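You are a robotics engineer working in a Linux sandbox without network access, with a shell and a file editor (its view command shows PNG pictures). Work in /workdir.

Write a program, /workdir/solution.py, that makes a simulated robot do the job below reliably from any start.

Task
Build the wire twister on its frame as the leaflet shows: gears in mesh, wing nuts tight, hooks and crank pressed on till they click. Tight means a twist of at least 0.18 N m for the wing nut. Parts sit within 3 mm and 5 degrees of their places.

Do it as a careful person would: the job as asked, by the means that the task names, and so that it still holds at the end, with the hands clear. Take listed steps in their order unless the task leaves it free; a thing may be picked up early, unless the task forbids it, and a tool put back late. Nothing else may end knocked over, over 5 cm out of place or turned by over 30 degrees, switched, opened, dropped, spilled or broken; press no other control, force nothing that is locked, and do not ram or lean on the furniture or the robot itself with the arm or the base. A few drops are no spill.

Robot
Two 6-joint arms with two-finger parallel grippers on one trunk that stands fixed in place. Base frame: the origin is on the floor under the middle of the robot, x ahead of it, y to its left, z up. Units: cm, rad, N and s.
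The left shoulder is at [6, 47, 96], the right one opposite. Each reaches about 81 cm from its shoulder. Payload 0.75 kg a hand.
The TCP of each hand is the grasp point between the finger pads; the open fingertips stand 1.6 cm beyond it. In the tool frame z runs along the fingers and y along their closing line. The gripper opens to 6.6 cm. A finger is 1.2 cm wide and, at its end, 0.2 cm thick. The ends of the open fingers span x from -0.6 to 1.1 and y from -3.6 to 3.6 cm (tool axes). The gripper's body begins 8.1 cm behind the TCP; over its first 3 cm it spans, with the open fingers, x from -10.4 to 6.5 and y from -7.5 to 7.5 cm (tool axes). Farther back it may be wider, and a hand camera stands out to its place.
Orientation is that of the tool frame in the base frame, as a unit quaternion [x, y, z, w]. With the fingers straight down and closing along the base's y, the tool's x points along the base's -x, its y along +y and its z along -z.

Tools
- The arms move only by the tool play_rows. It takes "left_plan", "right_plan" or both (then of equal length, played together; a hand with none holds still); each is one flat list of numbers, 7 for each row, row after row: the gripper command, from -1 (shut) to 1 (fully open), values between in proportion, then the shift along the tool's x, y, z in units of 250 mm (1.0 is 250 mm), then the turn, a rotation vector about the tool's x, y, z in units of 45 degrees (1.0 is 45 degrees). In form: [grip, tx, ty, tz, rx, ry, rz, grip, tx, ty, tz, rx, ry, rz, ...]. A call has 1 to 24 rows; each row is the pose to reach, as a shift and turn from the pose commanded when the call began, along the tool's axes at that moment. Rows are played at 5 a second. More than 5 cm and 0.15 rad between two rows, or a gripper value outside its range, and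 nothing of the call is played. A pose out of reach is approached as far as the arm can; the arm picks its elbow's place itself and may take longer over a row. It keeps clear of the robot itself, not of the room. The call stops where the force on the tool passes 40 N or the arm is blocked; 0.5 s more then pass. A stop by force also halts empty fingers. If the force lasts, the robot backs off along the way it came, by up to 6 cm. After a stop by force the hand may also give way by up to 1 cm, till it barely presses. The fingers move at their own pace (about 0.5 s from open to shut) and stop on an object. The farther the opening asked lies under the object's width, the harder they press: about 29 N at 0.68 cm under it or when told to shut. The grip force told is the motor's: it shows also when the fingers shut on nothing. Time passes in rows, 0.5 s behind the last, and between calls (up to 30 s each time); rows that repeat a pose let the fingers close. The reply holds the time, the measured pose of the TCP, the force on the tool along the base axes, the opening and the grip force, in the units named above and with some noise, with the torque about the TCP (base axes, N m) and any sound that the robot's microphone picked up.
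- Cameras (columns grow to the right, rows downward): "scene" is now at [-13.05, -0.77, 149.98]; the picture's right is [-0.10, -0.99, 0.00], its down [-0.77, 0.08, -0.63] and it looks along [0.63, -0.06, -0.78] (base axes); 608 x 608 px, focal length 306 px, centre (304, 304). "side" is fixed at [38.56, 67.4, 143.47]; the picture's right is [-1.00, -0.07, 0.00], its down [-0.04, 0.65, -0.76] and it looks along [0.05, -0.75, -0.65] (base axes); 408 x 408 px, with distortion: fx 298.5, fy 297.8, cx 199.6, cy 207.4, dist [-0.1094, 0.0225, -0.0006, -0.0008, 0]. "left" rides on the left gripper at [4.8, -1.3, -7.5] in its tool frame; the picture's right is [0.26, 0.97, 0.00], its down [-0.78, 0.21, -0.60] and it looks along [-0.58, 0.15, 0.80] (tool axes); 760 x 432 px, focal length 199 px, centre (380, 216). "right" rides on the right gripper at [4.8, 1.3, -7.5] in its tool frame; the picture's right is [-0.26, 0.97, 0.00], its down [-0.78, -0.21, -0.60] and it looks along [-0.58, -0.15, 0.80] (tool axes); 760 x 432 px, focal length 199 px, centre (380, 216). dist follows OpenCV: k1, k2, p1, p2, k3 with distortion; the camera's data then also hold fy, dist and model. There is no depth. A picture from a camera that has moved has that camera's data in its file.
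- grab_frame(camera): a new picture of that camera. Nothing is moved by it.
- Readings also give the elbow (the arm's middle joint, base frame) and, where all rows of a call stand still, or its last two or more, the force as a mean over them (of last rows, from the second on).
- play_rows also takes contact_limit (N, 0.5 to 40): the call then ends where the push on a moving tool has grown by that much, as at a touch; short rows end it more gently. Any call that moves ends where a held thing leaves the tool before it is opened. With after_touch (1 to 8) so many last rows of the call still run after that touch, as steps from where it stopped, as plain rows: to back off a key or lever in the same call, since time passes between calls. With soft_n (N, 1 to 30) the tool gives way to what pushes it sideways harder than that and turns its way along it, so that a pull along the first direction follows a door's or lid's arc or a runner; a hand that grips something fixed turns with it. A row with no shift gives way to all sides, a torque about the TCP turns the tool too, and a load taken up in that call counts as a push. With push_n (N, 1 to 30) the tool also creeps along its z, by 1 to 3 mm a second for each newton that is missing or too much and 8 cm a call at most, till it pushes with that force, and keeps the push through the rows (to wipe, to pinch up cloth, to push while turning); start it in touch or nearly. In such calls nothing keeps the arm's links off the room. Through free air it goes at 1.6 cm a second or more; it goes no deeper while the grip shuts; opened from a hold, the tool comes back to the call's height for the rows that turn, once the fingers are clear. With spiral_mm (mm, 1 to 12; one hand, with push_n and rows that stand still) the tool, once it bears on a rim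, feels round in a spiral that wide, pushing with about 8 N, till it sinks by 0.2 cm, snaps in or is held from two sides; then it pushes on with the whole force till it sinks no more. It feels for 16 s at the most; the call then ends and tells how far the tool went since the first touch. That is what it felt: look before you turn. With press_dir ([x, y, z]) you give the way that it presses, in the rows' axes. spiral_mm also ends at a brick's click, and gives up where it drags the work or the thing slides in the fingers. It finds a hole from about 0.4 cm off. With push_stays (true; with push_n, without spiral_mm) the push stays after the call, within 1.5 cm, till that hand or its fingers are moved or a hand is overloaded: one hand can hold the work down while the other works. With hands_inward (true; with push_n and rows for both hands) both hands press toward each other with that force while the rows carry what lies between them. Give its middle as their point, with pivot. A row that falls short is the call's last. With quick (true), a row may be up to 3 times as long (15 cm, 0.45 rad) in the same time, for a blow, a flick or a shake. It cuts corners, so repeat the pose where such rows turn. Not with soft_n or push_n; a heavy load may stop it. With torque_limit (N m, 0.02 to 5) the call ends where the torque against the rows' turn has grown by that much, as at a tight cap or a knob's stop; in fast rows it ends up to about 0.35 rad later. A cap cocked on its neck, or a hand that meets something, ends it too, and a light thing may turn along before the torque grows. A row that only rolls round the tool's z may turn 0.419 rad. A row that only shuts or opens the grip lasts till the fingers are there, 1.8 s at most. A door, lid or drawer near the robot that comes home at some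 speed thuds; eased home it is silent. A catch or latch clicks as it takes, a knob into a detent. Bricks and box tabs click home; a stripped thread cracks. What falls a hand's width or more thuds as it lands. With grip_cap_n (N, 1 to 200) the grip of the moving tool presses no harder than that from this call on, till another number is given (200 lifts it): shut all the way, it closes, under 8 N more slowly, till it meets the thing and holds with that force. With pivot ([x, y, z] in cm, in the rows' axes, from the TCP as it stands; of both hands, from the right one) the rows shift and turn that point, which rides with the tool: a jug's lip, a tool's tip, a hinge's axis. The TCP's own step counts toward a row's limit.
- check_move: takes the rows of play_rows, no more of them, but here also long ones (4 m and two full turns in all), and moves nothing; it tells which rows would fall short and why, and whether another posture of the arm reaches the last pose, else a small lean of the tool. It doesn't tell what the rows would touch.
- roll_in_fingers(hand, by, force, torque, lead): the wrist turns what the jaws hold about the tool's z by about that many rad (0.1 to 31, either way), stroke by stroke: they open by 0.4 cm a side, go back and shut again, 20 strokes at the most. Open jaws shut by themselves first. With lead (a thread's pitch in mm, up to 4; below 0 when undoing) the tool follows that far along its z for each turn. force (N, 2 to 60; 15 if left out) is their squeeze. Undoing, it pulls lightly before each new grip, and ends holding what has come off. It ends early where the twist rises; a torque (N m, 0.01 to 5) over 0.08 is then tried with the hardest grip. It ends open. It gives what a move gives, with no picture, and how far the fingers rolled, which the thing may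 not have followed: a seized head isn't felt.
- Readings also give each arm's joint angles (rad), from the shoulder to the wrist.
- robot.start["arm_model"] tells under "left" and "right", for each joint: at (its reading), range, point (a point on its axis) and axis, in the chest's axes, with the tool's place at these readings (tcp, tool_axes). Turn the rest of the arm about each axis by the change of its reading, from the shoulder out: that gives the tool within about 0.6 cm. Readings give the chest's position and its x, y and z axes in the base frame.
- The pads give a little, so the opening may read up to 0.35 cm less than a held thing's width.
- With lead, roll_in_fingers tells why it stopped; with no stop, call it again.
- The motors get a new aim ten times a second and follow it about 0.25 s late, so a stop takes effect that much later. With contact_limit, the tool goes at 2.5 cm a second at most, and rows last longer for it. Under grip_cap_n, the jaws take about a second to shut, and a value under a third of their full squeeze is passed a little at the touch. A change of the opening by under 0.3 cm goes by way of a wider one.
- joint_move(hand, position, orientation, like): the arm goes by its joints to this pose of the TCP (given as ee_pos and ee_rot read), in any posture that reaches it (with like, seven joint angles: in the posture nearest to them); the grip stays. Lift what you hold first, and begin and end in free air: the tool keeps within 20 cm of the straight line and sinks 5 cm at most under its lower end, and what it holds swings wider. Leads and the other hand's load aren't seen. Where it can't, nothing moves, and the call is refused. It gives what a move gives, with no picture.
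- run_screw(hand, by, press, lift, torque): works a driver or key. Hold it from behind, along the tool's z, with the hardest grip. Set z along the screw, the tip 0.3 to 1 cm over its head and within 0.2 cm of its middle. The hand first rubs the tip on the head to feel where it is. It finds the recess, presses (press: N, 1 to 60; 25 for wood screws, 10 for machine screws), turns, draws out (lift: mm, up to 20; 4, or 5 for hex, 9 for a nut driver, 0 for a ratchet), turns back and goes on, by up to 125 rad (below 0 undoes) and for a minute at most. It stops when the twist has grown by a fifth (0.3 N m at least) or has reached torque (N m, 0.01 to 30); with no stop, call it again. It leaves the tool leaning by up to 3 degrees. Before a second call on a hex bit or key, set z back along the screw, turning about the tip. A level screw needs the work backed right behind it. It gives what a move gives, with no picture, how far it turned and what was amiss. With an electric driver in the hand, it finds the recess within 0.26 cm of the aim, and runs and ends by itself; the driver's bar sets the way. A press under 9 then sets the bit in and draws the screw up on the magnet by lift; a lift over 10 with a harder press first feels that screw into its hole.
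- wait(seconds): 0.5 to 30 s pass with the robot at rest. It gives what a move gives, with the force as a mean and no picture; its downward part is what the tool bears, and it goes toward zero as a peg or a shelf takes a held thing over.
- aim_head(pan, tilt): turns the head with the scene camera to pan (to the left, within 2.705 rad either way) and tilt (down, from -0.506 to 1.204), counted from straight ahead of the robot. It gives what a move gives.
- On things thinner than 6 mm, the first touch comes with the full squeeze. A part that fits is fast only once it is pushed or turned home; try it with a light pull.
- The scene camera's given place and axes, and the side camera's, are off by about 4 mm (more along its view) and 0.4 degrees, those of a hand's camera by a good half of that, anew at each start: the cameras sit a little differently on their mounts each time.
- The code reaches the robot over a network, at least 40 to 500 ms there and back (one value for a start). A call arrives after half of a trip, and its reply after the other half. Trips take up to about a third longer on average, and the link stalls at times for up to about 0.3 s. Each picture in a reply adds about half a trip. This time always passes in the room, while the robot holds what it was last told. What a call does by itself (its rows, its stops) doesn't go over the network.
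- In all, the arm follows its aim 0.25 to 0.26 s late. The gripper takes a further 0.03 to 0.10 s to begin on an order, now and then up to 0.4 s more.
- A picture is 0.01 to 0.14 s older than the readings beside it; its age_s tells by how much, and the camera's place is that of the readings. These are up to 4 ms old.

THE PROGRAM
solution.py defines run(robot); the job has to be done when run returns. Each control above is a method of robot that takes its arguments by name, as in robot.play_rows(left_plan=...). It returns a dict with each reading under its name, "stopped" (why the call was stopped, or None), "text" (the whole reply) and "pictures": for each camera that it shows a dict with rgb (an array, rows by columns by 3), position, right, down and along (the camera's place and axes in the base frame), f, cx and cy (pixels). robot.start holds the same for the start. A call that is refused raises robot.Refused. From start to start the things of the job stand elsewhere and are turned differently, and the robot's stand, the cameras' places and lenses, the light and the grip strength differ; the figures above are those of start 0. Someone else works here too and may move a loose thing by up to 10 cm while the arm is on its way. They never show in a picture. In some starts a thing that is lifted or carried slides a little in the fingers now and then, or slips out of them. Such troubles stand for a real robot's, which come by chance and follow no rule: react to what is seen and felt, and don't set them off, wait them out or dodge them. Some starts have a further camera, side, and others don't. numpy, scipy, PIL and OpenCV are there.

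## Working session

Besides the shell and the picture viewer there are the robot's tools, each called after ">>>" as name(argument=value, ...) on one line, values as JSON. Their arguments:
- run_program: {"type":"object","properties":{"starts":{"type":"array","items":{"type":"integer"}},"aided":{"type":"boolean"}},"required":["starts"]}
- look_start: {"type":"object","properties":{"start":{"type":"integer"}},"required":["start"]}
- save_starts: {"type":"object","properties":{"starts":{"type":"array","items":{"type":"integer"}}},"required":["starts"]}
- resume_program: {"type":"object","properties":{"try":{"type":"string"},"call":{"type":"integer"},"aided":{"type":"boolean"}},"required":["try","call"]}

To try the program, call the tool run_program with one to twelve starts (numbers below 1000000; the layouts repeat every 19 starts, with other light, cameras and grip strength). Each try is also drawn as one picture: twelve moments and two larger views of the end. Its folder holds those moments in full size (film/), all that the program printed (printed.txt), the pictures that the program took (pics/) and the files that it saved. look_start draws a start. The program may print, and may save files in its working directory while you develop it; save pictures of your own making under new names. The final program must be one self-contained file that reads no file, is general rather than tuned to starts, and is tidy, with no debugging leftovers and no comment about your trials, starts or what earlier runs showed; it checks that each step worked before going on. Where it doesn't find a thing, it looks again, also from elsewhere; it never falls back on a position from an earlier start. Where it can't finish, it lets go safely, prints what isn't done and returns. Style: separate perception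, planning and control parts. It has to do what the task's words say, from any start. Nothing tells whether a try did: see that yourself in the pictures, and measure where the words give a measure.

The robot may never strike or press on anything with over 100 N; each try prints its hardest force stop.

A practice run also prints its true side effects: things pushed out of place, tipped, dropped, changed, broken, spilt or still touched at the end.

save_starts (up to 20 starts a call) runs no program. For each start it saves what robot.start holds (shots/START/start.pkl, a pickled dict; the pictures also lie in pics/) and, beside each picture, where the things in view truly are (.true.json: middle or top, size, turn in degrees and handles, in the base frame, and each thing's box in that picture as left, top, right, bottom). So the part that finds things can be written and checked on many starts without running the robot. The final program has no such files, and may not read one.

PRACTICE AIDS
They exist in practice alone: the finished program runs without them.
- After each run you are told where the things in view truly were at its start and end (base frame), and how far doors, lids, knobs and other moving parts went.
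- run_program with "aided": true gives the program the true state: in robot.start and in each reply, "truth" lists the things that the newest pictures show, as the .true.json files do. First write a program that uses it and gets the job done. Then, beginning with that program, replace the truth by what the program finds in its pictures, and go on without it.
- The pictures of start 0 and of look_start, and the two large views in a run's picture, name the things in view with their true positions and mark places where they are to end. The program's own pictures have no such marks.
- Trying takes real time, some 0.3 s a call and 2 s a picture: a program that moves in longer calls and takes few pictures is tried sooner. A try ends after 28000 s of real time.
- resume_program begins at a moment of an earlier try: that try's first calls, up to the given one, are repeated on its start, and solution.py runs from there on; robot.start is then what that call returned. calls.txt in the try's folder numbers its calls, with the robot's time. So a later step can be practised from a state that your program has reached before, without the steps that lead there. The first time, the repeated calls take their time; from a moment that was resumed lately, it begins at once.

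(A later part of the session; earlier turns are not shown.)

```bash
        self.mistaken = []  # parts that a close look did not bear out
        self.stands = np.zeros((0, 4))  # rough cylinders for the rack and the tray
        self.bumps = np.zeros((0, 4))  # rough cylinders where the fingers have met something

    def stock(self, kind):
        return [part for part in self.loose if part.kind is kind]

    def wanted(self, kind):
        return kind.count - sum(slot.kind is kind for slot in self.built)

    def lacks(self, kind):
        return len(self.stock(kind)) < self.wanted(kind)

    def fitted(self, kind):
        return next(part for part in self.built.values() if part.kind is kind)

    def shape(self):
        return assembly_shape(self.built.values())

    def may_lie_at(self, kind, place):
        x, y, _ = (inverse(self.frame) @ place)[:3, 3]
        doubts = sum(part.kind is kind and spacing(part.place, place) < 1 for part in self.mistaken)
        return (abs(x) > 7.0 or abs(y + 1.5) > 9.2) and doubts < 2

    def set_stock(self, parts):
        self.loose = parts
        stands = [(*part.place[:2, 3], part.kind.stand, part.place[2, 3] + part.kind.depth)
                  for part in parts if part.kind.stand]
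        self.stands = np.vstack([self.stands, np.reshape(stands, (-1, 4))])

    def seat(self, slot):
        """The place of the slot's part in the frame's axes; a gear is turned to mesh with the large one."""
        yaw = 0.0
        if slot.kind in MESHING:
            toward = np.arctan2(slot.spot[1], slot.spot[0])
            phase = (yaw_of(self.fitted(LARGE_GEARS).place) - toward) / LARGE_GEAR.period
            yaw = toward + np.pi + (0.5 - phase) * slot.kind.shape.period
        return pose((*slot.spot, slot.height), about_z(yaw))

    def pillars(self, *clear):
        """The cylinders that all known things fill, but for those at these places."""
        studs = [np.r_[apply(self.frame, (x, y, 0))[:2], 0.4, self.frame[2, 3] + STUD_HEIGHT] for x, y in STUDS.values()]
        parts = self.loose + [Part(part.kind, self.frame @ part.place) for part in self.built.values()]
        pillars = np.vstack(studs + [pillars_of([part for part in parts
                                                 if all(spacing(part.place, place) > 0.5 for place in clear)])])
        return pillars[[all(np.linalg.norm(row[:2] - place[:2, 3]) > 0.5 for place in clear) for row in pillars]]

    def board(self):
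        """Rough cylinders for the frame's board."""
        middles = apply(self.frame, [(x, y, 0) for x in np.linspace(-4.6, 4.6, 5) for y in np.linspace(-8.3, 5.3, 7)])
        return np.insert(middles, 2, 2.1, axis=1)

    def snags_at(self, place):
        """The rough cylinders that matter to a hand that holds a part at this place."""
        on_table = place[2, 3] < self.table + 0.35
        return np.vstack([self.bumps] + [self.stands, self.board()] * int(on_table))

    def safe_height(self):
        """For the TCP: over everything, with a part hanging below it."""
        return self.pillars()[:, 3].max() + 6.5


E
python3 - <<'E'
def sub(path, old, new, count=1):
    s=open(path).read(); assert old in s, (path, old); open(path,'w').write(s.replace(old,new,count))
p='/workdir/src/c_kit.py'
s=open(p).read()
a=s.index('@dataclass(eq=False)\nclass Kind'); b=s.index('@dataclass(eq=False)\nclass Slot')
s=s[:a]+'''@dataclass(eq=False)
class Kind:
    """A sort of part, and how it is taken and put in."""
    shape: Shape
    count: int
    width: float  # between the fingers
    tips: float  # height of the fingertips over its underside when they hold it
    depth: float  # how far it slides into or onto its place
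    pillars: tuple  # upright cylinders (x, y, radius, height) that it fills
    stand: float = 0.0  # how far the stand that it is laid out in reaches round it; 0 for none
    sideways: float = None  # how far the hand's azimuth may be from its own x (None: any way)
    facing: float = 0.0  # the turn from its own x to that azimuth
    swing: float = 0.0  # how far it is turned clockwise at its place

    @property
    def height(self):
        return max(pillar[3] for pillar in self.pillars)

    @property
    def radius(self):
        return max(np.hypot(x, y) + radius for x, y, radius, _ in self.pillars)

    @property
    def rest(self):
        """The height of its underside over the table where it is laid out."""
        return 0.6 if self.stand else 0.0


BUSHES = Kind(BUSH, 5, 2.0, 1.15, 1.2, ((0, 0, 1.0, 1.8),), stand=2.4)
LARGE_GEARS = Kind(LARGE_GEAR, 1, 1.2, 2.5, GEAR_PIN, ((0, 0, 3.0, WHEEL_TOP), (0, 0, 0.6, 4.1)), stand=4.2)
CRANK_GEARS = Kind(CRANK_GEAR, 1, 1.4, 2.9, GEAR_PIN, ((0, 0, 2.4, WHEEL_TOP), (0, 0, 0.7, 4.9)), stand=4.2)
SMALL_GEARS = Kind(SMALL_GEAR, 3, 1.2, 2.9, GEAR_PIN, ((0, 0, 1.8, WHEEL_TOP), (0, 0, 0.6, 4.9)), stand=4.2)
SLEEVES = Kind(SLEEVE, 2, 1.8, 0.6, STUD_HEIGHT, ((0, 0, 0.9, 2.2),))
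COVERS = Kind(COVER, 1, 2.4, 1.15, 1.7, ((0, 0, 1.2, 2.5), (0, -1.5, 9.0, COVER_THICKNESS)))
NUTS = Kind(NUT, 2, 3.6, 0.65, 0.75, ((0, 0, 0.85, 1.15), (1.2, 0, 0.6, 2.1), (-1.2, 0, 0.6, 2.1)),
            sideways=0.0, facing=np.pi / 2, swing=50 * DEG)
HOOKS = Kind(HOOK, 3, 1.86, 0.55, 1.0, ((0, 0, 0.93, 2.1), (0, 0, 0.75, 4.1)))
CRANKS = Kind(CRANK, 1, 2.16, 0.5, 1.0, ((0, 0, 1.08, 1.45), (1.5, 0, 0.65, 0.75), (2.42, 0, 0.7, 3.7)),
              sideways=15 * DEG)
KINDS = (BUSHES, LARGE_GEARS, CRANK_GEARS, SMALL_GEARS, SLEEVES, COVERS, NUTS, HOOKS, CRANKS)
MESHING = (SMALL_GEARS, CRANK_GEARS)
KEYED = MESHING + (COVERS,)
CLICKING = (HOOKS, CRANKS)


'''+s[b:]
open(p,'w').write(s)

p='/workdir/src/h_control.py'
s=open(p).read()
s=s.replace('''def between(start, end, share):
    return nudged(start, share * difference(end, start))


''','')
s=s.replace('''        self.force = np.array(reply.get(f"{self.side}_mean force", reply[f"{self.side}_ft_force"]))
''','')
s=s.replace('''        reply = self.robot.joint_move(hand=self.side, position=aim[:3, 3].tolist(), like=like.tolist(),
                                      orientation=Rotation.from_matrix(aim[:3, :3]).as_quat().tolist())
        self.aim, self.aim_is_known = aim, True
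        self.take_in(reply)
''','''        try:
            reply = self.robot.joint_move(hand=self.side, position=aim[:3, 3].tolist(), like=like.tolist(),
                                          orientation=Rotation.from_matrix(aim[:3, :3]).as_quat().tolist())
        except self.robot.Refused:
            return False
        self.aim, self.aim_is_known = aim, True
        self.take_in(reply)
        return True
''')
a=s.index('    def drag(self, goal):')
s=s[:a]+'''    def relax(self):
        self.trace([solve_joints(self.side, self.read)], dwell=0)

    def set_grip(self, opening):
        self.grip = float(np.clip(opening, 0, FULL_OPENING))
        self.play([self.aim] * 2)


# ======================================================================================
# Control: the hand in touch with the work
# ======================================================================================

class Hand(Arm):
    """An arm that fits parts. A seat is the tool's pose when the part that it holds is home."""
    DRAG_LIFT = 6.5  # N; somewhat less than the frame weighs
    DRAG_PUSH = 12.0

    def holds(self, kind, tolerance=0.5):
        return self.grip == 0 and abs(self.opening - kind.width + 0.1) < tolerance

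    def enter(self, seat, depth, twist=0.0, pivot=None):
        """Lowers the held part into the mouth of its place; returns whether it has found its way in."""
        self.settle(raised(seat, depth + 0.4), 0.08, 0.25, 5)
        note("mouth miss", self.miss(raised(seat, depth + 0.4)))
        self.lower(raised(seat, depth - 0.25), 1.0)
        note("lowered", self.miss(raised(seat, depth)))
        for radius in (0.1, 0.2):
            if self.height_over(seat) > depth - 0.22:
                self.wiggle(raised(seat, self.height_over(seat) - 0.15), radius, 1.5, twist, pivot)
                note("rubbed", self.miss(raised(seat, depth)))
        return self.height_over(seat) <= depth - 0.22

    def slide_in(self, seat, depth, twist=0.0, pivot=None):
        """Lowers the held part into or onto its place; returns whether it got there."""
        if not self.enter(seat, depth, twist / 3, pivot):
            return False
        self.lower(seat, 1.5)
        note("pressed", self.miss(seat))
        for radius in (0.05, 0.12):
            if self.height_over(seat) > 0.2:
                self.wiggle(raised(seat, self.height_over(seat) - 0.2), radius, 2.5, twist, pivot)
                self.lower(seat, 2)
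                note("wiggled", self.miss(seat))
        return self.height_over(seat) < 0.3

    def snap_on(self, seat, depth):
        """Presses the held part on till it clicks; returns whether it did."""
        self.clicked = False
        if self.enter(seat, depth):
            for force in (3, 6, 10, 15, 20, 25):
                if self.clicked or not self.lower(seat, force):
                    break
                note("pressed", force, self.miss(seat), self.opening)
        return self.clicked

    def start_thread(self, seat, pivot):
        """Sets the held wing nut on its stud and turns it till the thread takes; returns whether it sits there."""
        self.settle(raised(seat, NUTS.depth + 0.45), 0.06, 0.25, 8)
        self.lower(raised(seat, NUTS.depth - 0.25), 1.5)
        note("on stud", self.miss(seat))
        resting = raised(seat, self.height_over(seat) - 0.1)
        path = [self.model.joints_for(spun(resting, pivot, -angle)) for angle in NUTS.swing * eased(10)]
        self.trace(path, [-2 * UP] * len(path))
        note("swung", self.miss(spun(seat, pivot, -NUTS.swing)))
        return self.height_over(seat) < NUTS.depth + 0.35

    def drag(self, goal):
        """Slides what the hand holds over the table, easing its weight and learning the push that this takes."""
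        stage, pushed, push = self.tool, 0 * UP, 8 * unit(self.miss(goal)[:3] * LEVEL)
        for _ in range(int(spacing(stage, goal) / 2.4) + 5):
            if spacing(self.tool, goal) < 1.2:
                break
            stage = between(stage, goal, min(1, 2.4 / (spacing(stage, goal) + 1e-6)))
            path = [self.model.joints_for(tool) for tool in straight(self.tool, stage, 0.5)]
            pushes = np.linspace(pushed, push + self.DRAG_LIFT * UP, len(path) + 1)[1:]
            free = self.trace(path, pushes, dwell=3)[0]
            note("drawn", self.miss(stage), push, self.opening)
            if free:
                pushed, push = pushes[-1], push + 0.8 * self.miss(stage)[:3] * LEVEL
                push = push * min(1, self.DRAG_PUSH / np.linalg.norm(push))
            else:
                self.aim = self.read
                stage, pushed, push = shifted(goal, -self.miss(goal)[:3] * LEVEL), 0 * UP, 0.85 * push
        self.relax()

    def let_go(self, kind):
        self.relax()
        self.set_grip(kind.width + SPARE_OPENING)
        self.move(raised(self.tool, max(3.0, kind.height - kind.tips + 1)), step=1.2)


class Fork:
    """Turns a wing nut by its wings, with a finger on either side of its hub."""
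    WIDE, NARROW = 5.2, 2.4  # the openings at which the fingers pass the wings, and push them
    PLAY = 48 * DEG  # the roll from square to the wings till the fingers meet them
    SNUG, TIGHT = 0.125, 0.25  # N m; tight is well over what is asked

    def __init__(self, hand, place):
        self.hand, self.position = hand, place[:3, 3].copy()
        self.azimuth, self.tilt = bearing(hand.side, self.position), fork_tilt(hand.model, self.position, 24 * DEG)
        if self.tilt is None:
            raise Setback("the wing nut is out of reach")
        self.roll = wrap(self.azimuth - yaw_of(place) + 45 * DEG, np.pi) - 45 * DEG

    def tool(self, roll):
        return fork_pose(self.position, self.azimuth, self.tilt, roll)

    def sweep(self, end, step, **options):
        """Rolls to this angle; returns whether it got there unhindered."""
        rolls = self.roll + (end - self.roll) * eased(int(abs(end - self.roll) / step) + 1)
        self.roll = end
        return self.hand.trace([self.hand.model.joints_for(self.tool(roll)) for roll in rolls], **options)[0]

    def approach(self):
        self.hand.grip = self.WIDE
        above = raised(self.tool(self.roll), 2.5)
        self.hand.travel(above, above[2, 3])

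    def engage(self):
        ready = self.hand.settle(self.tool(self.roll), 0.15, 0.3, 6)
        if ready:
            self.hand.set_grip(self.NARROW)
        return ready

    def withdraw(self):
        """Lifts the fingers off; returns whether the last sweep had ended at its twist."""
        firm = "torque" in str(self.hand.reply["stopped"])
        note("fork", self.roll / DEG, self.hand.miss(self.tool(self.roll)), self.hand.reply[self.hand.side + "_moment"][2])
        self.hand.set_grip(self.WIDE)
        self.hand.move(raised(self.hand.tool, 3.5))
        return firm

    def run_down(self, lowest):
        """Turns the nut, half a turn at a stroke; returns whether it has become snug."""
        self.approach()
        for _ in range(16):
            square = self.roll
            if not (self.engage() and self.sweep(np.pi / 2 + self.PLAY / 2, 0.12, torque_limit=self.SNUG)):
                break
            sunk = THREAD_PITCH * max(self.roll - square - self.PLAY, 0) / (2 * np.pi)
            self.position[2] = max(self.position[2] - sunk, lowest)
            self.hand.set_grip(self.WIDE)
            self.sweep(self.roll - self.PLAY - np.pi, 0.14)
        return self.withdraw()

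    def draw_tight(self):
        """Turns the snug nut slowly on; returns whether it has become tight."""
        self.approach()
        if self.engage() and self.sweep(self.roll + self.PLAY / 2, 0.13):
            self.sweep(self.roll + self.PLAY / 2 + 30 * DEG, 0.05, torque_limit=self.TIGHT)
        return self.withdraw()


'''
open(p,'w').write(s)
E
rm src/i_job.py
cat > src/i_lookout.py <<'E'
# ======================================================================================
# The job: looking
# ======================================================================================

class Lookout:
    """Takes the cameras to where they are needed, and keeps the bench's record true to what they show."""
    # Azimuth off the arm's bearing, tilt and roll (degrees) and distance of the looks at the bare frame.
    FRAME_LOOKS = ((0, 30, 0, 22), (0, 20, 40, 20), (0, 12, 0, 19), (0, 20, -40, 20),
                   (-28, 38, 0, 18), (0, 40, 0, 16), (28, 38, 0, 18))
    # Each hand's lane (y) over the bench, and the x and tilt (degrees) of its looks along it.
    LANES = {"right": -29, "left": 19}
    LANE_LOOKS = ((38, 0), (48, 7), (57, 20))

    def __init__(self, robot, hands, bench):
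        self.robot, self.hands, self.bench = robot, hands, bench

    def park(self, hand):
        table = self.bench.table
        spot = np.array([32, 42 * np.sign(SHOULDERS[hand.side][1]), table + 26])
        if np.linalg.norm(hand.tool[:3, 3] - spot) > 3:
            if hand.tool[2, 3] < table + 17:
                hand.move(raised(hand.tool, table + 18 - hand.tool[2, 3]))
            goal = pose(spot, hand_rotation(bearing(hand.side, spot), 0))
            if not hand.jump(goal):
                hand.travel(goal, table + 18)

    def use(self, side):
        """The hand of this side, after the other has made way."""
        for hand in self.hands.values():
            if hand.side != side:
                self.park(hand)
        return self.hands.get(side)

    def look(self, hand, target, rotation, distance):
        hand.travel(viewing_pose(hand.model, target, rotation, distance), self.bench.safe_height())
        return hand.shoot().view()

    def look_aslant(self, hand, target, azimuth, tilt, distance):
        return self.look(hand, target, hand_rotation(bearing(hand.side, target) + azimuth * DEG, tilt * DEG), distance)

    def find_frame(self):
        self.use(None)
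        for pan in (0.0, -0.3, 0.3):
            self.robot.aim_head(pan=pan, tilt=0.85)
            picture = self.robot.grab_frame(camera="scene")["pictures"]["scene"]
            finds = search(FRAME, View(picture, camera_pose(picture)), self.bench.table + BOARD_HEIGHT, np.inf, 2)
            note("scene", [find.score for find in finds])
            if finds and finds[0].score > 0.55:
                return finds[0].place
        raise Setback("the frame was not found")

    def calibrate(self):
        """Finds the frame, and from pictures of it the errors of both arms."""
        calibration = Calibration([hand.model for hand in self.hands.values()], self.find_frame())
        middle = apply(calibration.frame, (0, -1, 0))
        for side in self.hands:
            hand, used = self.use(side), 0
            for azimuth, tilt, roll, distance in self.FRAME_LOOKS:
                rotation = hand_rotation(bearing(side, middle) + azimuth * DEG, tilt * DEG) @ about_z(roll * DEG)
                hand.travel(viewing_pose(hand.model, middle, rotation, distance), self.bench.table + 11)
                shot = hand.shoot()
                if not used:
                    calibration.fit_fingers(shot)
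                used += calibration.add(shot)
            if used < 5:
                raise Setback(f"the {side} camera did not see the frame well enough")
        agreement = calibration.finish()
        note("calibrated", agreement, calibration.frame[:3, 3], yaw_of(calibration.frame) / DEG)
        if agreement < 0.55:
            raise Setback("the pictures of the frame do not agree")
        self.bench.frame = calibration.frame
        self.bench.table = calibration.frame[2, 3] - BOARD_HEIGHT

    def survey(self):
        """Looks over the bench from above, and from further lanes till every loose part has been seen well."""
        bench, sighted = self.bench, []
        kinds = [kind for kind in KINDS if bench.wanted(kind)]
        for offset in (0, 10, -10):
            for side, y in self.LANES.items():
                hand = self.use(side)
                hand.grip = 0
                for x, tilt in self.LANE_LOOKS:
                    tool = pose((x, y + offset, bench.table + 20), hand_rotation(0, tilt * DEG))
                    hand.travel(within_reach(hand.model, tool), bench.table + 19)
                    sighted += sight_parts(hand.shoot().view(), bench, kinds)
            bench.set_stock(take_stock(sighted, bench))
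            note("stock", [(p.kind.shape.name[:6], *p.place[:2, 3].round(1), round(p.score, 2)) for p in bench.loose])
            if not any(map(bench.lacks, kinds)) and all(part.score > 0.7 for part in bench.loose):
                return

    def track_frame(self, view, reach=1.2, swing=6 * DEG, least=0.3):
        """Brings the frame's place up to date; returns whether the view shows it."""
        find = sight_frame(self.bench.shape(), view, self.bench.frame, reach, swing)
        note("frame", find.score, difference(find.place, self.bench.frame), draw=(self.bench.shape(), view, find.place))
        if find.score > least:
            self.bench.frame = find.place
        return find.score > least

    def seek_frame(self):
        """Looks for the frame from farther off, with one hand after the other."""
        nearer = nearer_side(self.bench.frame)
        for side in sorted(self.hands, key=lambda side: side != nearer):
            hand = self.use(side)
            for azimuth in (0, 25):
                view = self.look_aslant(hand, self.bench.frame[:3, 3], azimuth, 25, 24)
                if self.track_frame(view, 1.5, 20 * DEG, 0.4) or self.track_frame(view, 11, 30 * DEG, 0.35):
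                    return
        raise Setback("the frame is out of sight")

    def confirm(self, part, views, reach, least):
        """Brings a loose part's place up to date from close views, of which the last has to show it."""
        shape, before = part.kind.shape, part.place
        turns = np.arange(-9, 10, 3) * DEG if shape.period and len(views) == 1 else (0,)
        place = locate(shape, views[-1], part.place, reach, turns).place
        if len(views) > 1:
            place = fit_place(shape, views, place, [0.3, 0.3, 0.1, 0.002, 0.002, 0.1 if shape.period else 1e-4])
        note("look" if len(views) == 1 else "hover", rate(shape, views[-1], place, 0.5), difference(place, before), draw=(shape, views[-1], place))
        if rate(shape, views[-1], place, 0.5) < least:
            self.bench.mistaken.append(part)
            raise Setback(f"a {shape.name} is not where it was seen")
        part.place = place

    def sight_held(self, hand, transfer, doubt):
        """The held part's pose in the tool's axes, and the view that shows it."""
        kind = transfer.part.kind
        if not hand.holds(kind):
            raise Setback(f"a {kind.shape.name} has slipped out of the fingers")
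        shot = hand.shoot()
        shot.opening = max(shot.opening, kind.width)
        view, tool = shot.view(), shot.tool()
        find = sight_held(kind.shape, view, tool, transfer.held, doubt)
        note("held", hand.opening, find.score, difference(find.place, tool @ transfer.held), draw=(kind.shape, view, find.place))
        return inverse(tool) @ find.place, view

    def sight_mesh(self, view):
        """Brings the large gear's turn up to date, if the view shows it."""
        large = self.bench.fitted(LARGE_GEARS)
        find = locate(LARGE_GEAR, view, self.bench.frame @ large.place, 0.1, np.arange(-9, 10, 2) * DEG)
        note("large", find.score, difference(find.place, self.bench.frame @ large.place), draw=(LARGE_GEAR, view, find.place))
        if find.score > 0.5:
            large.place = pose(large.place[:3, 3], (inverse(self.bench.frame) @ find.place)[:3, :3])

    def sight_slot(self, hand, slot, near=True):
        """The place, in the frame's axes, of the part on this slot's axis; None if no view shows one.

        Where the hand is near, the first view is from where it stands.
        """
        bench, kind = self.bench, slot.kind
        for azimuth in (None, 0, 25)[not near:]:
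            seat = bench.frame @ bench.seat(slot)
            view = hand.shoot().view() if azimuth is None else self.look_aslant(hand, seat[:3, 3], azimuth, 30, 15)
            self.track_frame(view)
            seat = bench.frame @ bench.seat(slot)
            find = sight_on_axis(kind.shape, view, seat, kind.depth + 0.3)
            note("slot", find.score, difference(find.place, seat), draw=(kind.shape, view, find.place))
            if find.score > (0.3 if kind is SLEEVES else 0.5):
                place = inverse(bench.frame) @ find.place
                return pose((*slot.spot, max(place[2, 3], slot.height)), about_z(yaw_of(place)))
        return None

    def free_spots(self, side, radius):
        """Bare spots of the table between the arms, the most open first."""
        bench, hand, middle = self.bench, self.use(side), np.array([40.0, -2, self.bench.table])
        hand.grip = 0
        spots = middle + square_grid(10, 1.0)
        bare = np.max([bare_table(self.look_aslant(hand, middle + (0, y, 0), 0, 10, 26), spots, radius)
                       for y in (4, -4)], axis=0)
        room = gaps(spots - 9 * UP, np.vstack([bench.pillars(), bench.board() + (0, 0, 3, 0)]))
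        return distinct([Find(free, pose(spot)) for spot, free, share in zip(spots, room, bare)
                         if share > 0.95 and free > radius], 3.5)


E
cat > src/j_job.py <<'E'
# ======================================================================================
# The job: the leaflet's steps
# ======================================================================================

class Job:
    """Takes the steps in their order, checks each one, and begins it anew after a setback."""
    TRIES = 4

    def __init__(self, robot):
        self.hands = {side: Hand(robot, side) for side in SHOULDERS}
        self.models = [hand.model for hand in self.hands.values()]
        self.bench = Bench()
        self.lookout = Lookout(robot, self.hands, self.bench)
        self.carried = None  # the transfer whose part is in a hand
        self.done = []

    def grip(self, transfer):
        """Closes the fingers on the part; returns the hand."""
        part, kind, hand = transfer.part, transfer.part.kind, self.lookout.use(transfer.side)
        note("PLAN", kind.shape.name, transfer.side, np.array([transfer.tilt, wrap(transfer.pick_turn + yaw_of(part.place)), transfer.place_azimuth]) / DEG, transfer.cost, part.place[:3, 3])
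        hand.grip = kind.width + SPARE_OPENING
        views = [self.lookout.look(hand, raised(part.place, kind.tips)[:3, 3], transfer.grasp()[:3, :3], 17)]
        self.lookout.confirm(part, views, 1.0, 0.52)
        hover = min(kind.height - kind.tips, 2.6) + 0.9
        hand.move(raised(transfer.grasp(), hover + 1), raised(transfer.grasp(), hover))
        self.lookout.confirm(part, views + [hand.shoot().view()], 0.4, 0.4)
        hand.settle(raised(transfer.grasp(), hover - 0.5), 0.15, 0.4, 2)
        if not hand.settle(transfer.grasp(), 0.15, 0.18, 12):
            tips = apply(hand.tool, np.vstack(on_fingers(FINGER_TIP[:1], hand.opening)))
            self.bench.bumps = np.vstack([self.bench.bumps, np.insert(tips + UP, 2, 0.5, axis=1)])
            raise Setback(f"the fingers do not get round a {kind.shape.name}")
        hand.set_grip(0)
        transfer.held = inverse(hand.tool) @ part.place
        note("closed", hand.opening, hand.miss(transfer.grasp()), transfer.held[:3, 3])
        transfer.held[1, 3] = 0
        if not hand.holds(kind, 0.35):
            raise Setback(f"the fingers have missed a {kind.shape.name}")
        return hand

    def pick(self, transfer):
        hand = self.grip(transfer)
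        self.bench.loose.remove(transfer.part)
        self.carried = transfer
        hand.move(raised(hand.tool, 2.2), step=0.8)
        return hand

    def release(self):
        transfer, self.carried = self.carried, None
        self.hands[transfer.side].let_go(transfer.part.kind)

    def set_down(self, place):
        """Sets the carried part on the table, or back into its stand."""
        transfer, hand = self.carried, self.hands[self.carried.side]
        kind = transfer.part.kind
        depth = kind.depth if place[2, 3] > self.bench.table + 0.35 else 0
        hand.travel(raised(place @ inverse(transfer.held), depth + 1.4), self.bench.safe_height())
        seat = place @ inverse(self.lookout.sight_held(hand, transfer, 0.15)[0])
        if depth:
            hand.slide_in(seat, depth)
        else:
            hand.lower(seat, 1.5)
        self.bench.loose.append(Part(kind, place))
        self.release()

    def fetch(self, slot):
        """Picks up a part for the slot, after passing one from hand to hand if need be."""
        bench, kind = self.bench, slot.kind
        goal, keyed = bench.frame @ bench.seat(slot), kind in KEYED
        if not bench.stock(kind):
            raise Setback(f"no {kind.shape.name} is to be found")
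        transfer = best_transfer(self.models, bench, bench.stock(kind), goal, keyed, kind.swing)
        taker, giver = sorted(self.models, key=lambda model: model.side != nearer_side(goal))
        if transfer is None or (kind is NUTS and transfer.tilt > 20 * DEG and transfer.side == giver.side):
            spots = self.lookout.free_spots(giver.side, max(kind.radius + 1, 3))
            first, stop = plan_relay(giver, taker, bench, kind, spots, goal, keyed)
            note("relay at", stop[:3, 3])
            self.pick(first)
            self.set_down(first.arrival(stop))
            transfer = best_transfer(self.models, bench, bench.stock(kind), goal, keyed, kind.swing)
        if transfer is None:
            raise Setback(f"no hand can bring a {kind.shape.name} to its place")
        self.pick(transfer)

    def insert(self, slot):
        """Puts the carried part into or onto its place, and lets go of it there."""
        bench, kind, transfer = self.bench, slot.kind, self.carried
        hand, twist = self.hands[transfer.side], kind.shape.period / 3 if kind in MESHING else 2 * DEG * (kind is COVERS)
        goal = transfer.arrival(bench.frame @ bench.seat(slot))
        hand.travel(raised(goal @ inverse(transfer.held), kind.depth + 1.4), bench.safe_height())
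        for doubt in (0.2, 0.08, 0.3, 0.0):
            held, view = self.lookout.sight_held(hand, transfer, doubt)
            if not self.lookout.track_frame(view, least=0.18 if kind is COVERS else 0.3):
                raise Setback("the frame is not where it was")
            if kind in MESHING:
                self.lookout.sight_mesh(view)
            goal = transfer.arrival(bench.frame @ bench.seat(slot))
            seat = goal @ inverse(held)
            if kind is NUTS:
                home = hand.start_thread(seat, goal[:3, 3])
            elif kind in CLICKING:
                home = hand.snap_on(seat, kind.depth)
            else:
                home = hand.slide_in(seat, kind.depth, twist, goal[:3, 3])
            if home:
                return self.release()
            hand.relax()
            hand.move(raised(seat, kind.depth + 1.2), step=0.8)
        raise Setback(f"the {slot.name} does not go into its place")

    def accept(self, slot, place):
        """Records the part that was seen at this place as built, if it is low enough there."""
        kind = slot.kind
        if place is None or place[2, 3] > slot.height + (kind.depth + 0.25 if kind is NUTS else 0.35):
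            return False
        self.bench.built[slot] = Part(kind, place if kind is NUTS else pose((*slot.spot, slot.height), place[:3, :3]))
        return True

    def install(self, slot):
        bench, kind = self.bench, slot.kind
        if bench.lacks(kind):
            hand = self.lookout.use(nearer_side(bench.frame @ bench.seat(slot)))
            place = self.lookout.sight_slot(hand, slot, near=False)
            if kind not in CLICKING and self.accept(slot, place):
                return
            if place is not None:
                bench.loose.append(Part(kind, bench.frame @ place))
        self.fetch(slot)
        hand = self.hands[self.carried.side]
        self.insert(slot)
        if not self.accept(slot, self.lookout.sight_slot(hand, slot)):
            raise Setback(f"the {slot.name} has not stayed in its place")

    def draw_frame(self, goal):
        """Slides the frame over the table to this place, by the knob of its cover."""
        bench, cover = self.bench, self.bench.fitted(COVERS).place
        for _ in range(3):
            if spacing(bench.frame, goal) < 2.2:
                return
            shift = (goal - bench.frame)[:3, 3] * LEVEL
            knob = Part(COVERS, bench.frame @ cover)
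            transfer = best_transfer(self.models, bench, [knob], shifted(knob.place, shift), True)
            if transfer is None:
                break
            hand = self.grip(transfer)
            start = hand.tool @ transfer.held
            hand.drag(shifted(hand.tool, shift))
            bench.frame = shifted(bench.frame, (hand.tool @ transfer.held - start)[:3, 3] * LEVEL)
            hand.let_go(COVERS)
            if not self.lookout.track_frame(hand.shoot().view(), 1.5, 20 * DEG):
                self.lookout.seek_frame()
            note("frame off its goal", difference(bench.frame, goal))
        if spacing(bench.frame, goal) > 3:
            raise Setback("the frame does not slide to its place")

    def tighten(self, slot):
        """Starts the wing nut on its stud, runs it down till it meets the cover, and draws it tight."""
        bench, snug = self.bench, False
        if slot not in bench.built:
            self.install(slot)
        hand = self.lookout.use(nearer_side(bench.frame @ bench.seat(slot)))
        for _ in range(6):
            fork = Fork(hand, bench.frame @ bench.built.pop(slot).place)
            firm = fork.draw_tight() if snug else fork.run_down(bench.frame[2, 3] + slot.height)
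            if not self.accept(slot, self.lookout.sight_slot(hand, slot)):
                raise Setback(f"the {slot.name} is not on its stud")
            low = bench.built[slot].place[2, 3] < slot.height + 0.2
            if firm and low and snug:
                return
            snug = low and (firm or snug)
        raise Setback(f"the {slot.name} does not get tight")

    def fit(self, slot):
        """One step of the leaflet. For a wing nut that is far off, the frame is drawn near and then back."""
        if slot.kind is NUTS:
            home = self.bench.frame
            self.attempt(self.draw_frame, working_place(self.models, home, slot))
            self.attempt(self.tighten, slot)
            self.attempt(self.draw_frame, home)
        else:
            self.attempt(self.install, slot)
        self.done.append(slot)

    def free_hands(self):
        """Puts back what is still held, and lifts the hands off the work."""
        if self.carried and self.hands[self.carried.side].holds(self.carried.part.kind):
            self.set_down(self.carried.part.place)
        self.carried = None
        for hand in self.hands.values():
            if hand.tool[2, 3] < self.bench.table + 15:
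                hand.set_grip(hand.opening + (SPARE_OPENING if hand.grip == 0 and hand.opening > 0.3 else 0))
                hand.move(raised(hand.tool, 6), step=1.2)

    def attempt(self, step, *arguments):
        """Takes a step; after a setback it frees the hands, looks at the whole bench anew and begins again."""
        for tried in range(self.TRIES):
            try:
                if tried:
                    self.free_hands()
                if tried and self.bench.frame is not None:
                    self.lookout.seek_frame()
                    self.lookout.survey()
                return step(*arguments)
            except Setback as setback:
                if tried == self.TRIES - 1:
                    raise
                note("SETBACK", setback)
                print(f"Setback: {setback}.")

    def steps(self):
        return ([(self.attempt, self.lookout.calibrate), (self.attempt, self.lookout.survey)]
                + [(self.fit, slot) for slot in SLOTS])

    def build(self):
        for step, *arguments in self.steps():
            step(*arguments)

    def leave(self):
        """Lets go, clears the hands away, and tells what is not done."""
        try:
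            self.free_hands()
            self.lookout.use(None)
        except Setback as setback:
            print(f"The hands are not parked: {setback}.")
        undone = [slot.name for slot in SLOTS if slot not in self.done]
        print(f"Not done: {', '.join(undone)}." if undone else "The wire twister is built.")


def run(robot):
    job = Job(robot)
    try:
        job.build()
    except (Setback, robot.Refused) as setback:
        print(f"Giving up: {setback}.")
    finally:
        job.leave()
E
python3 - <<'E'
p='/workdir/dev.py'
s=open(p).read()
s=s.replace("F=s.force, ","")
s=s.replace("for a in job.arms.values(): a.reply","for a in job.hands.values(): a.reply").replace("j.arms.items()","j.hands.items()")
s=s.replace('''note("CHECKPOINT", index)''','''note("CHECKPOINT", index, "t=%.0f cpu=%.0f rss=%d" % (max(a.reply["time"] for a in job.hands.values()), _time.process_time(), _res.getrusage(0).ru_maxrss / 1000))''')
s=s.replace("import pickle as _pk,","import resource as _res, pickle as _pk,")
s=s.replace('''    for index, (step, *arguments) in enumerate(job.steps()):
        if first <= index <= STOP:
            step(*arguments); _save(job, index)
''','''    try:
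        for index, (step, *arguments) in enumerate(job.steps()):
            if first <= index <= STOP:
                step(*arguments); _save(job, index)
    except Setback as e: note("GAVE UP", e); print("Giving up:", e)
    if STOP == 99: job.leave()
''')
open(p,'w').write(s)
E
sed -i 's/grep "CHECKPOINT $((10#$i))\\$"/grep "CHECKPOINT $((10#$i))\\b"/' res.sh; cat res.sh | tail -1; ./build.sh && python3 -c "
import lib; print('ok')"; cat /tmp/t4.py | head -30; cat off.py | head -60
```

```text
./build.sh dev.py /tmp/resume_blob.py "$@"; grep "CHECKPOINT $((10#$i))\b" runs/$run/log.txt
ok
import sys;sys.path.insert(0,'/workdir')
from ds import *
R={**pickle.load(open('/tmp/sa.pkl','rb')),**pickle.load(open('/tmp/sb.pkl','rb'))}
for s,(S,n,t) in sorted(R.items()):
    b=checkpoint(f'031_start{s}',0)['bench'];T=layout_truth(s);off=b.frame[:2,3]-(56.5,-3.52)
    def true(k,pl):
        c=apply(pl,(0,-1.5,0))[:2] if KINDS[k] is COVERS else pl[:2,3]
        return next((e for e in T if np.linalg.norm(np.array(e['centre'][:2])+off-c)<1.3),None)
    first=[Part(KINDS[k],pl,sc) for i,k,pl,sc in S if i<8];P=take_stock(first,b)
    miss=[k.shape.name for k in KINDS if sum(p.kind is k for p in P)<k.count]
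    wrong=[(p.kind.shape.name,*p.place[:2,3].round(0),round(p.score,2)) for p in P if p.kind not in (HOOKS,CRANKS) and NAMES.get((true(KINDS.index(p.kind),p.place) or {}).get('name')) is not p.kind]
    fp=[(KINDS[k].shape.name,i,*pl[:2,3].round(0),round(sc,2)) for i,k,pl,sc in S if (KINDS[k] not in (HOOKS,CRANKS) and NAMES.get((true(k,pl) or {}).get('name')) is not KINDS[k]) or (KINDS[k] in (HOOKS,CRANKS) and not any(p.kind is KINDS[k] and spacing(p.place,pl)<.8 for p in P))]
    f=lambda L:' '.join('%s(%s)'%(x[0],','.join('%g'%y for y in x[1:])) for x in L)
    print(s,'%.0fs/%d'%(t,n),'MISS',miss,'WRONG',f(wrong),'| low',f([(p.kind.shape.name,round(p.score,2)) for p in P if p.score<.8]),'| fp',f(sorted(fp,key=lambda x:-x[-1])[:4]))
"""offline helpers"""
import sys,pickle,glob,time;sys.path.insert(0,'/workdir')
from lib import *
from mont import mont,zoom
np.set_printoptions(precision=2,suppress=True,linewidth=200)
def old_log(run):
    L=pickle.load(open(f'/workdir/runs/{run}/log.pkl','rb'))
    F={s:sorted(glob.glob(f'/workdir/runs/{run}/pics/*_{s}.png'),key=lambda f:int(f.split('/')[-1].split('_')[0])) for s in('left','right')}
    out=[]
    for d in L:
        if 'pic' in d:
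            s=d['side'];d['file']=F[s][d['n']];d['pic']['rgb']=cv2.imread(d['file'])[...,::-1]
            d['q']=np.array(d[s+'_joint angles'])[[0,1,3,4,5,6]]*JOINT_SIGNS[s]
            d['read']=pose(d[s+'_ee_pos'],Rotation.from_quat(d[s+'_ee_rot']).as_matrix());d['given']=camera_pose(d['pic']);d['op']=d[s+'_opening'];out.append(d)
        elif 'scene' in d: out.append(d)
    return out
def draw(view,items,half=40,s=4,centre=None,rgb=None,gamma=1,text=None,flip=True):
    """items: (shape,place in world)"""
    im=np.clip(view.image if rgb is None else rgb,0,255).astype('u1')[...,::-1]
    C=[view.normals(*seen_contour(sh,inverse(view.camera)@pl)) for sh,pl in items]
    hx,hy=(half,half) if np.isscalar(half) else half
    c=np.clip((C[0][0].mean(0) if centre is None else np.array(centre)),0,im.shape[1::-1]).round().astype(int)
    o=c-[hx,hy];P=400
    im=cv2.copyMakeBorder(im,P,P,P,P,0)[o[1]+P:o[1]+P+2*hy,o[0]+P:o[0]+P+2*hx]
    im=cv2.resize((255*(im/255.)**gamma).astype('u1'),None,fx=s,fy=s,interpolation=cv2.INTER_CUBIC)
    for uv,n in C:
        for p,ok in zip(uv,view.shows(uv)):
            cv2.circle(im,tuple(int(v) for v in np.clip((p-o)*s-.5,-99,9999).round()),1,(255,0,255) if ok else (255,255,0),-1)
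    if flip and view.image.shape[1]==760: im=im[::-1,::-1].copy()
    if text: cv2.putText(im,text,(2,12),0,.42,(0,255,255),1)
    return im
def show(ims,cols,out='/workdir/v/a.png'): mont(ims,out,cols,flip=False)
def start0_views():
    M,frame=pickle.load(open('/tmp/cal11.pkl','rb'))[0];out={}
    for run in('009','010','011'):
        for i,d in enumerate(e for e in old_log(run+'_start0') if 'pic' in e):
            d['v']=View(d['pic'],M[d['side']].camera(d['q'],d['given']));out[int(run),i]=d
    return out,M,frame
def rectify(v,c,w=2,z0=-.5,z1=4.5,s=60,axis=None,top=False,gamma=.8):
    c=np.array(c,float);d=unit(np.r_[(c-v.camera[:3,3])[:2],0]);e=np.cross(d,UP) if axis is None else np.array(axis,float)
    up=np.cross(UP,e) if top else UP
    X,Z=np.meshgrid(np.arange(-w,w,1/s),np.arange(z1,z0,-1/s));uv=v.project(c+X[...,None]*e+Z[...,None]*up).astype('f4')-.5
    im=cv2.remap(v.raw if hasattr(v,'raw') else v.image,uv,None,cv2.INTER_CUBIC);im=(255*(np.clip(im,0,255)/255)**gamma).astype('u1')[...,::-1].copy()
    for x in np.arange(np.ceil(-w*2)/2,w,.5):
        for z in np.arange(np.ceil(z0*2)/2,z1,.5): cv2.circle(im,(int((x+w)*s),int((z1-z)*s)),2 if x%1==0 and z%1==0 else 1,(0,0,255) if x and z else (255,0,255),-1)
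    for z in np.arange(np.ceil(z0),z1):cv2.putText(im,'%d'%z,(1,int((z1-z)*s)+4),0,.4,(0,255,255),1)
    return im
import json
def run_views(run):
    """the noted views of a dev run, with the fingers hidden"""
    d=pickle.load(open(f'/workdir/runs/{run}/dev.pkl','rb'));M={}
    for s,(e,m) in d['models'].items(): M[s]=ArmModel(s);M[s].errors=e;M[s].mounts=m
    calls=[l.split() for l in open(f'/workdir/runs/{run}/calls.txt') if l[0].isdigit()]
    fs=sorted(glob.glob(f'/workdir/runs/{run}/pics/*.png'),key=lambda f:int(f.split('/')[-1].split('_')[0]))
    J={f:json.load(open(f[:-3]+'json')) for f in fs};out=[]
    for s in d['shots']:
        if not s['side']: continue
        c=[f for f in fs if s['side'] in f and not f.split('/')[-1].startswith('000')]
        grabs=[int(l[0]) for l in calls if l[-1]=='grab_frame' or 'grab_frame' in l]
        allf=[f for f in fs if not f.split('/')[-1].startswith('000')]
```

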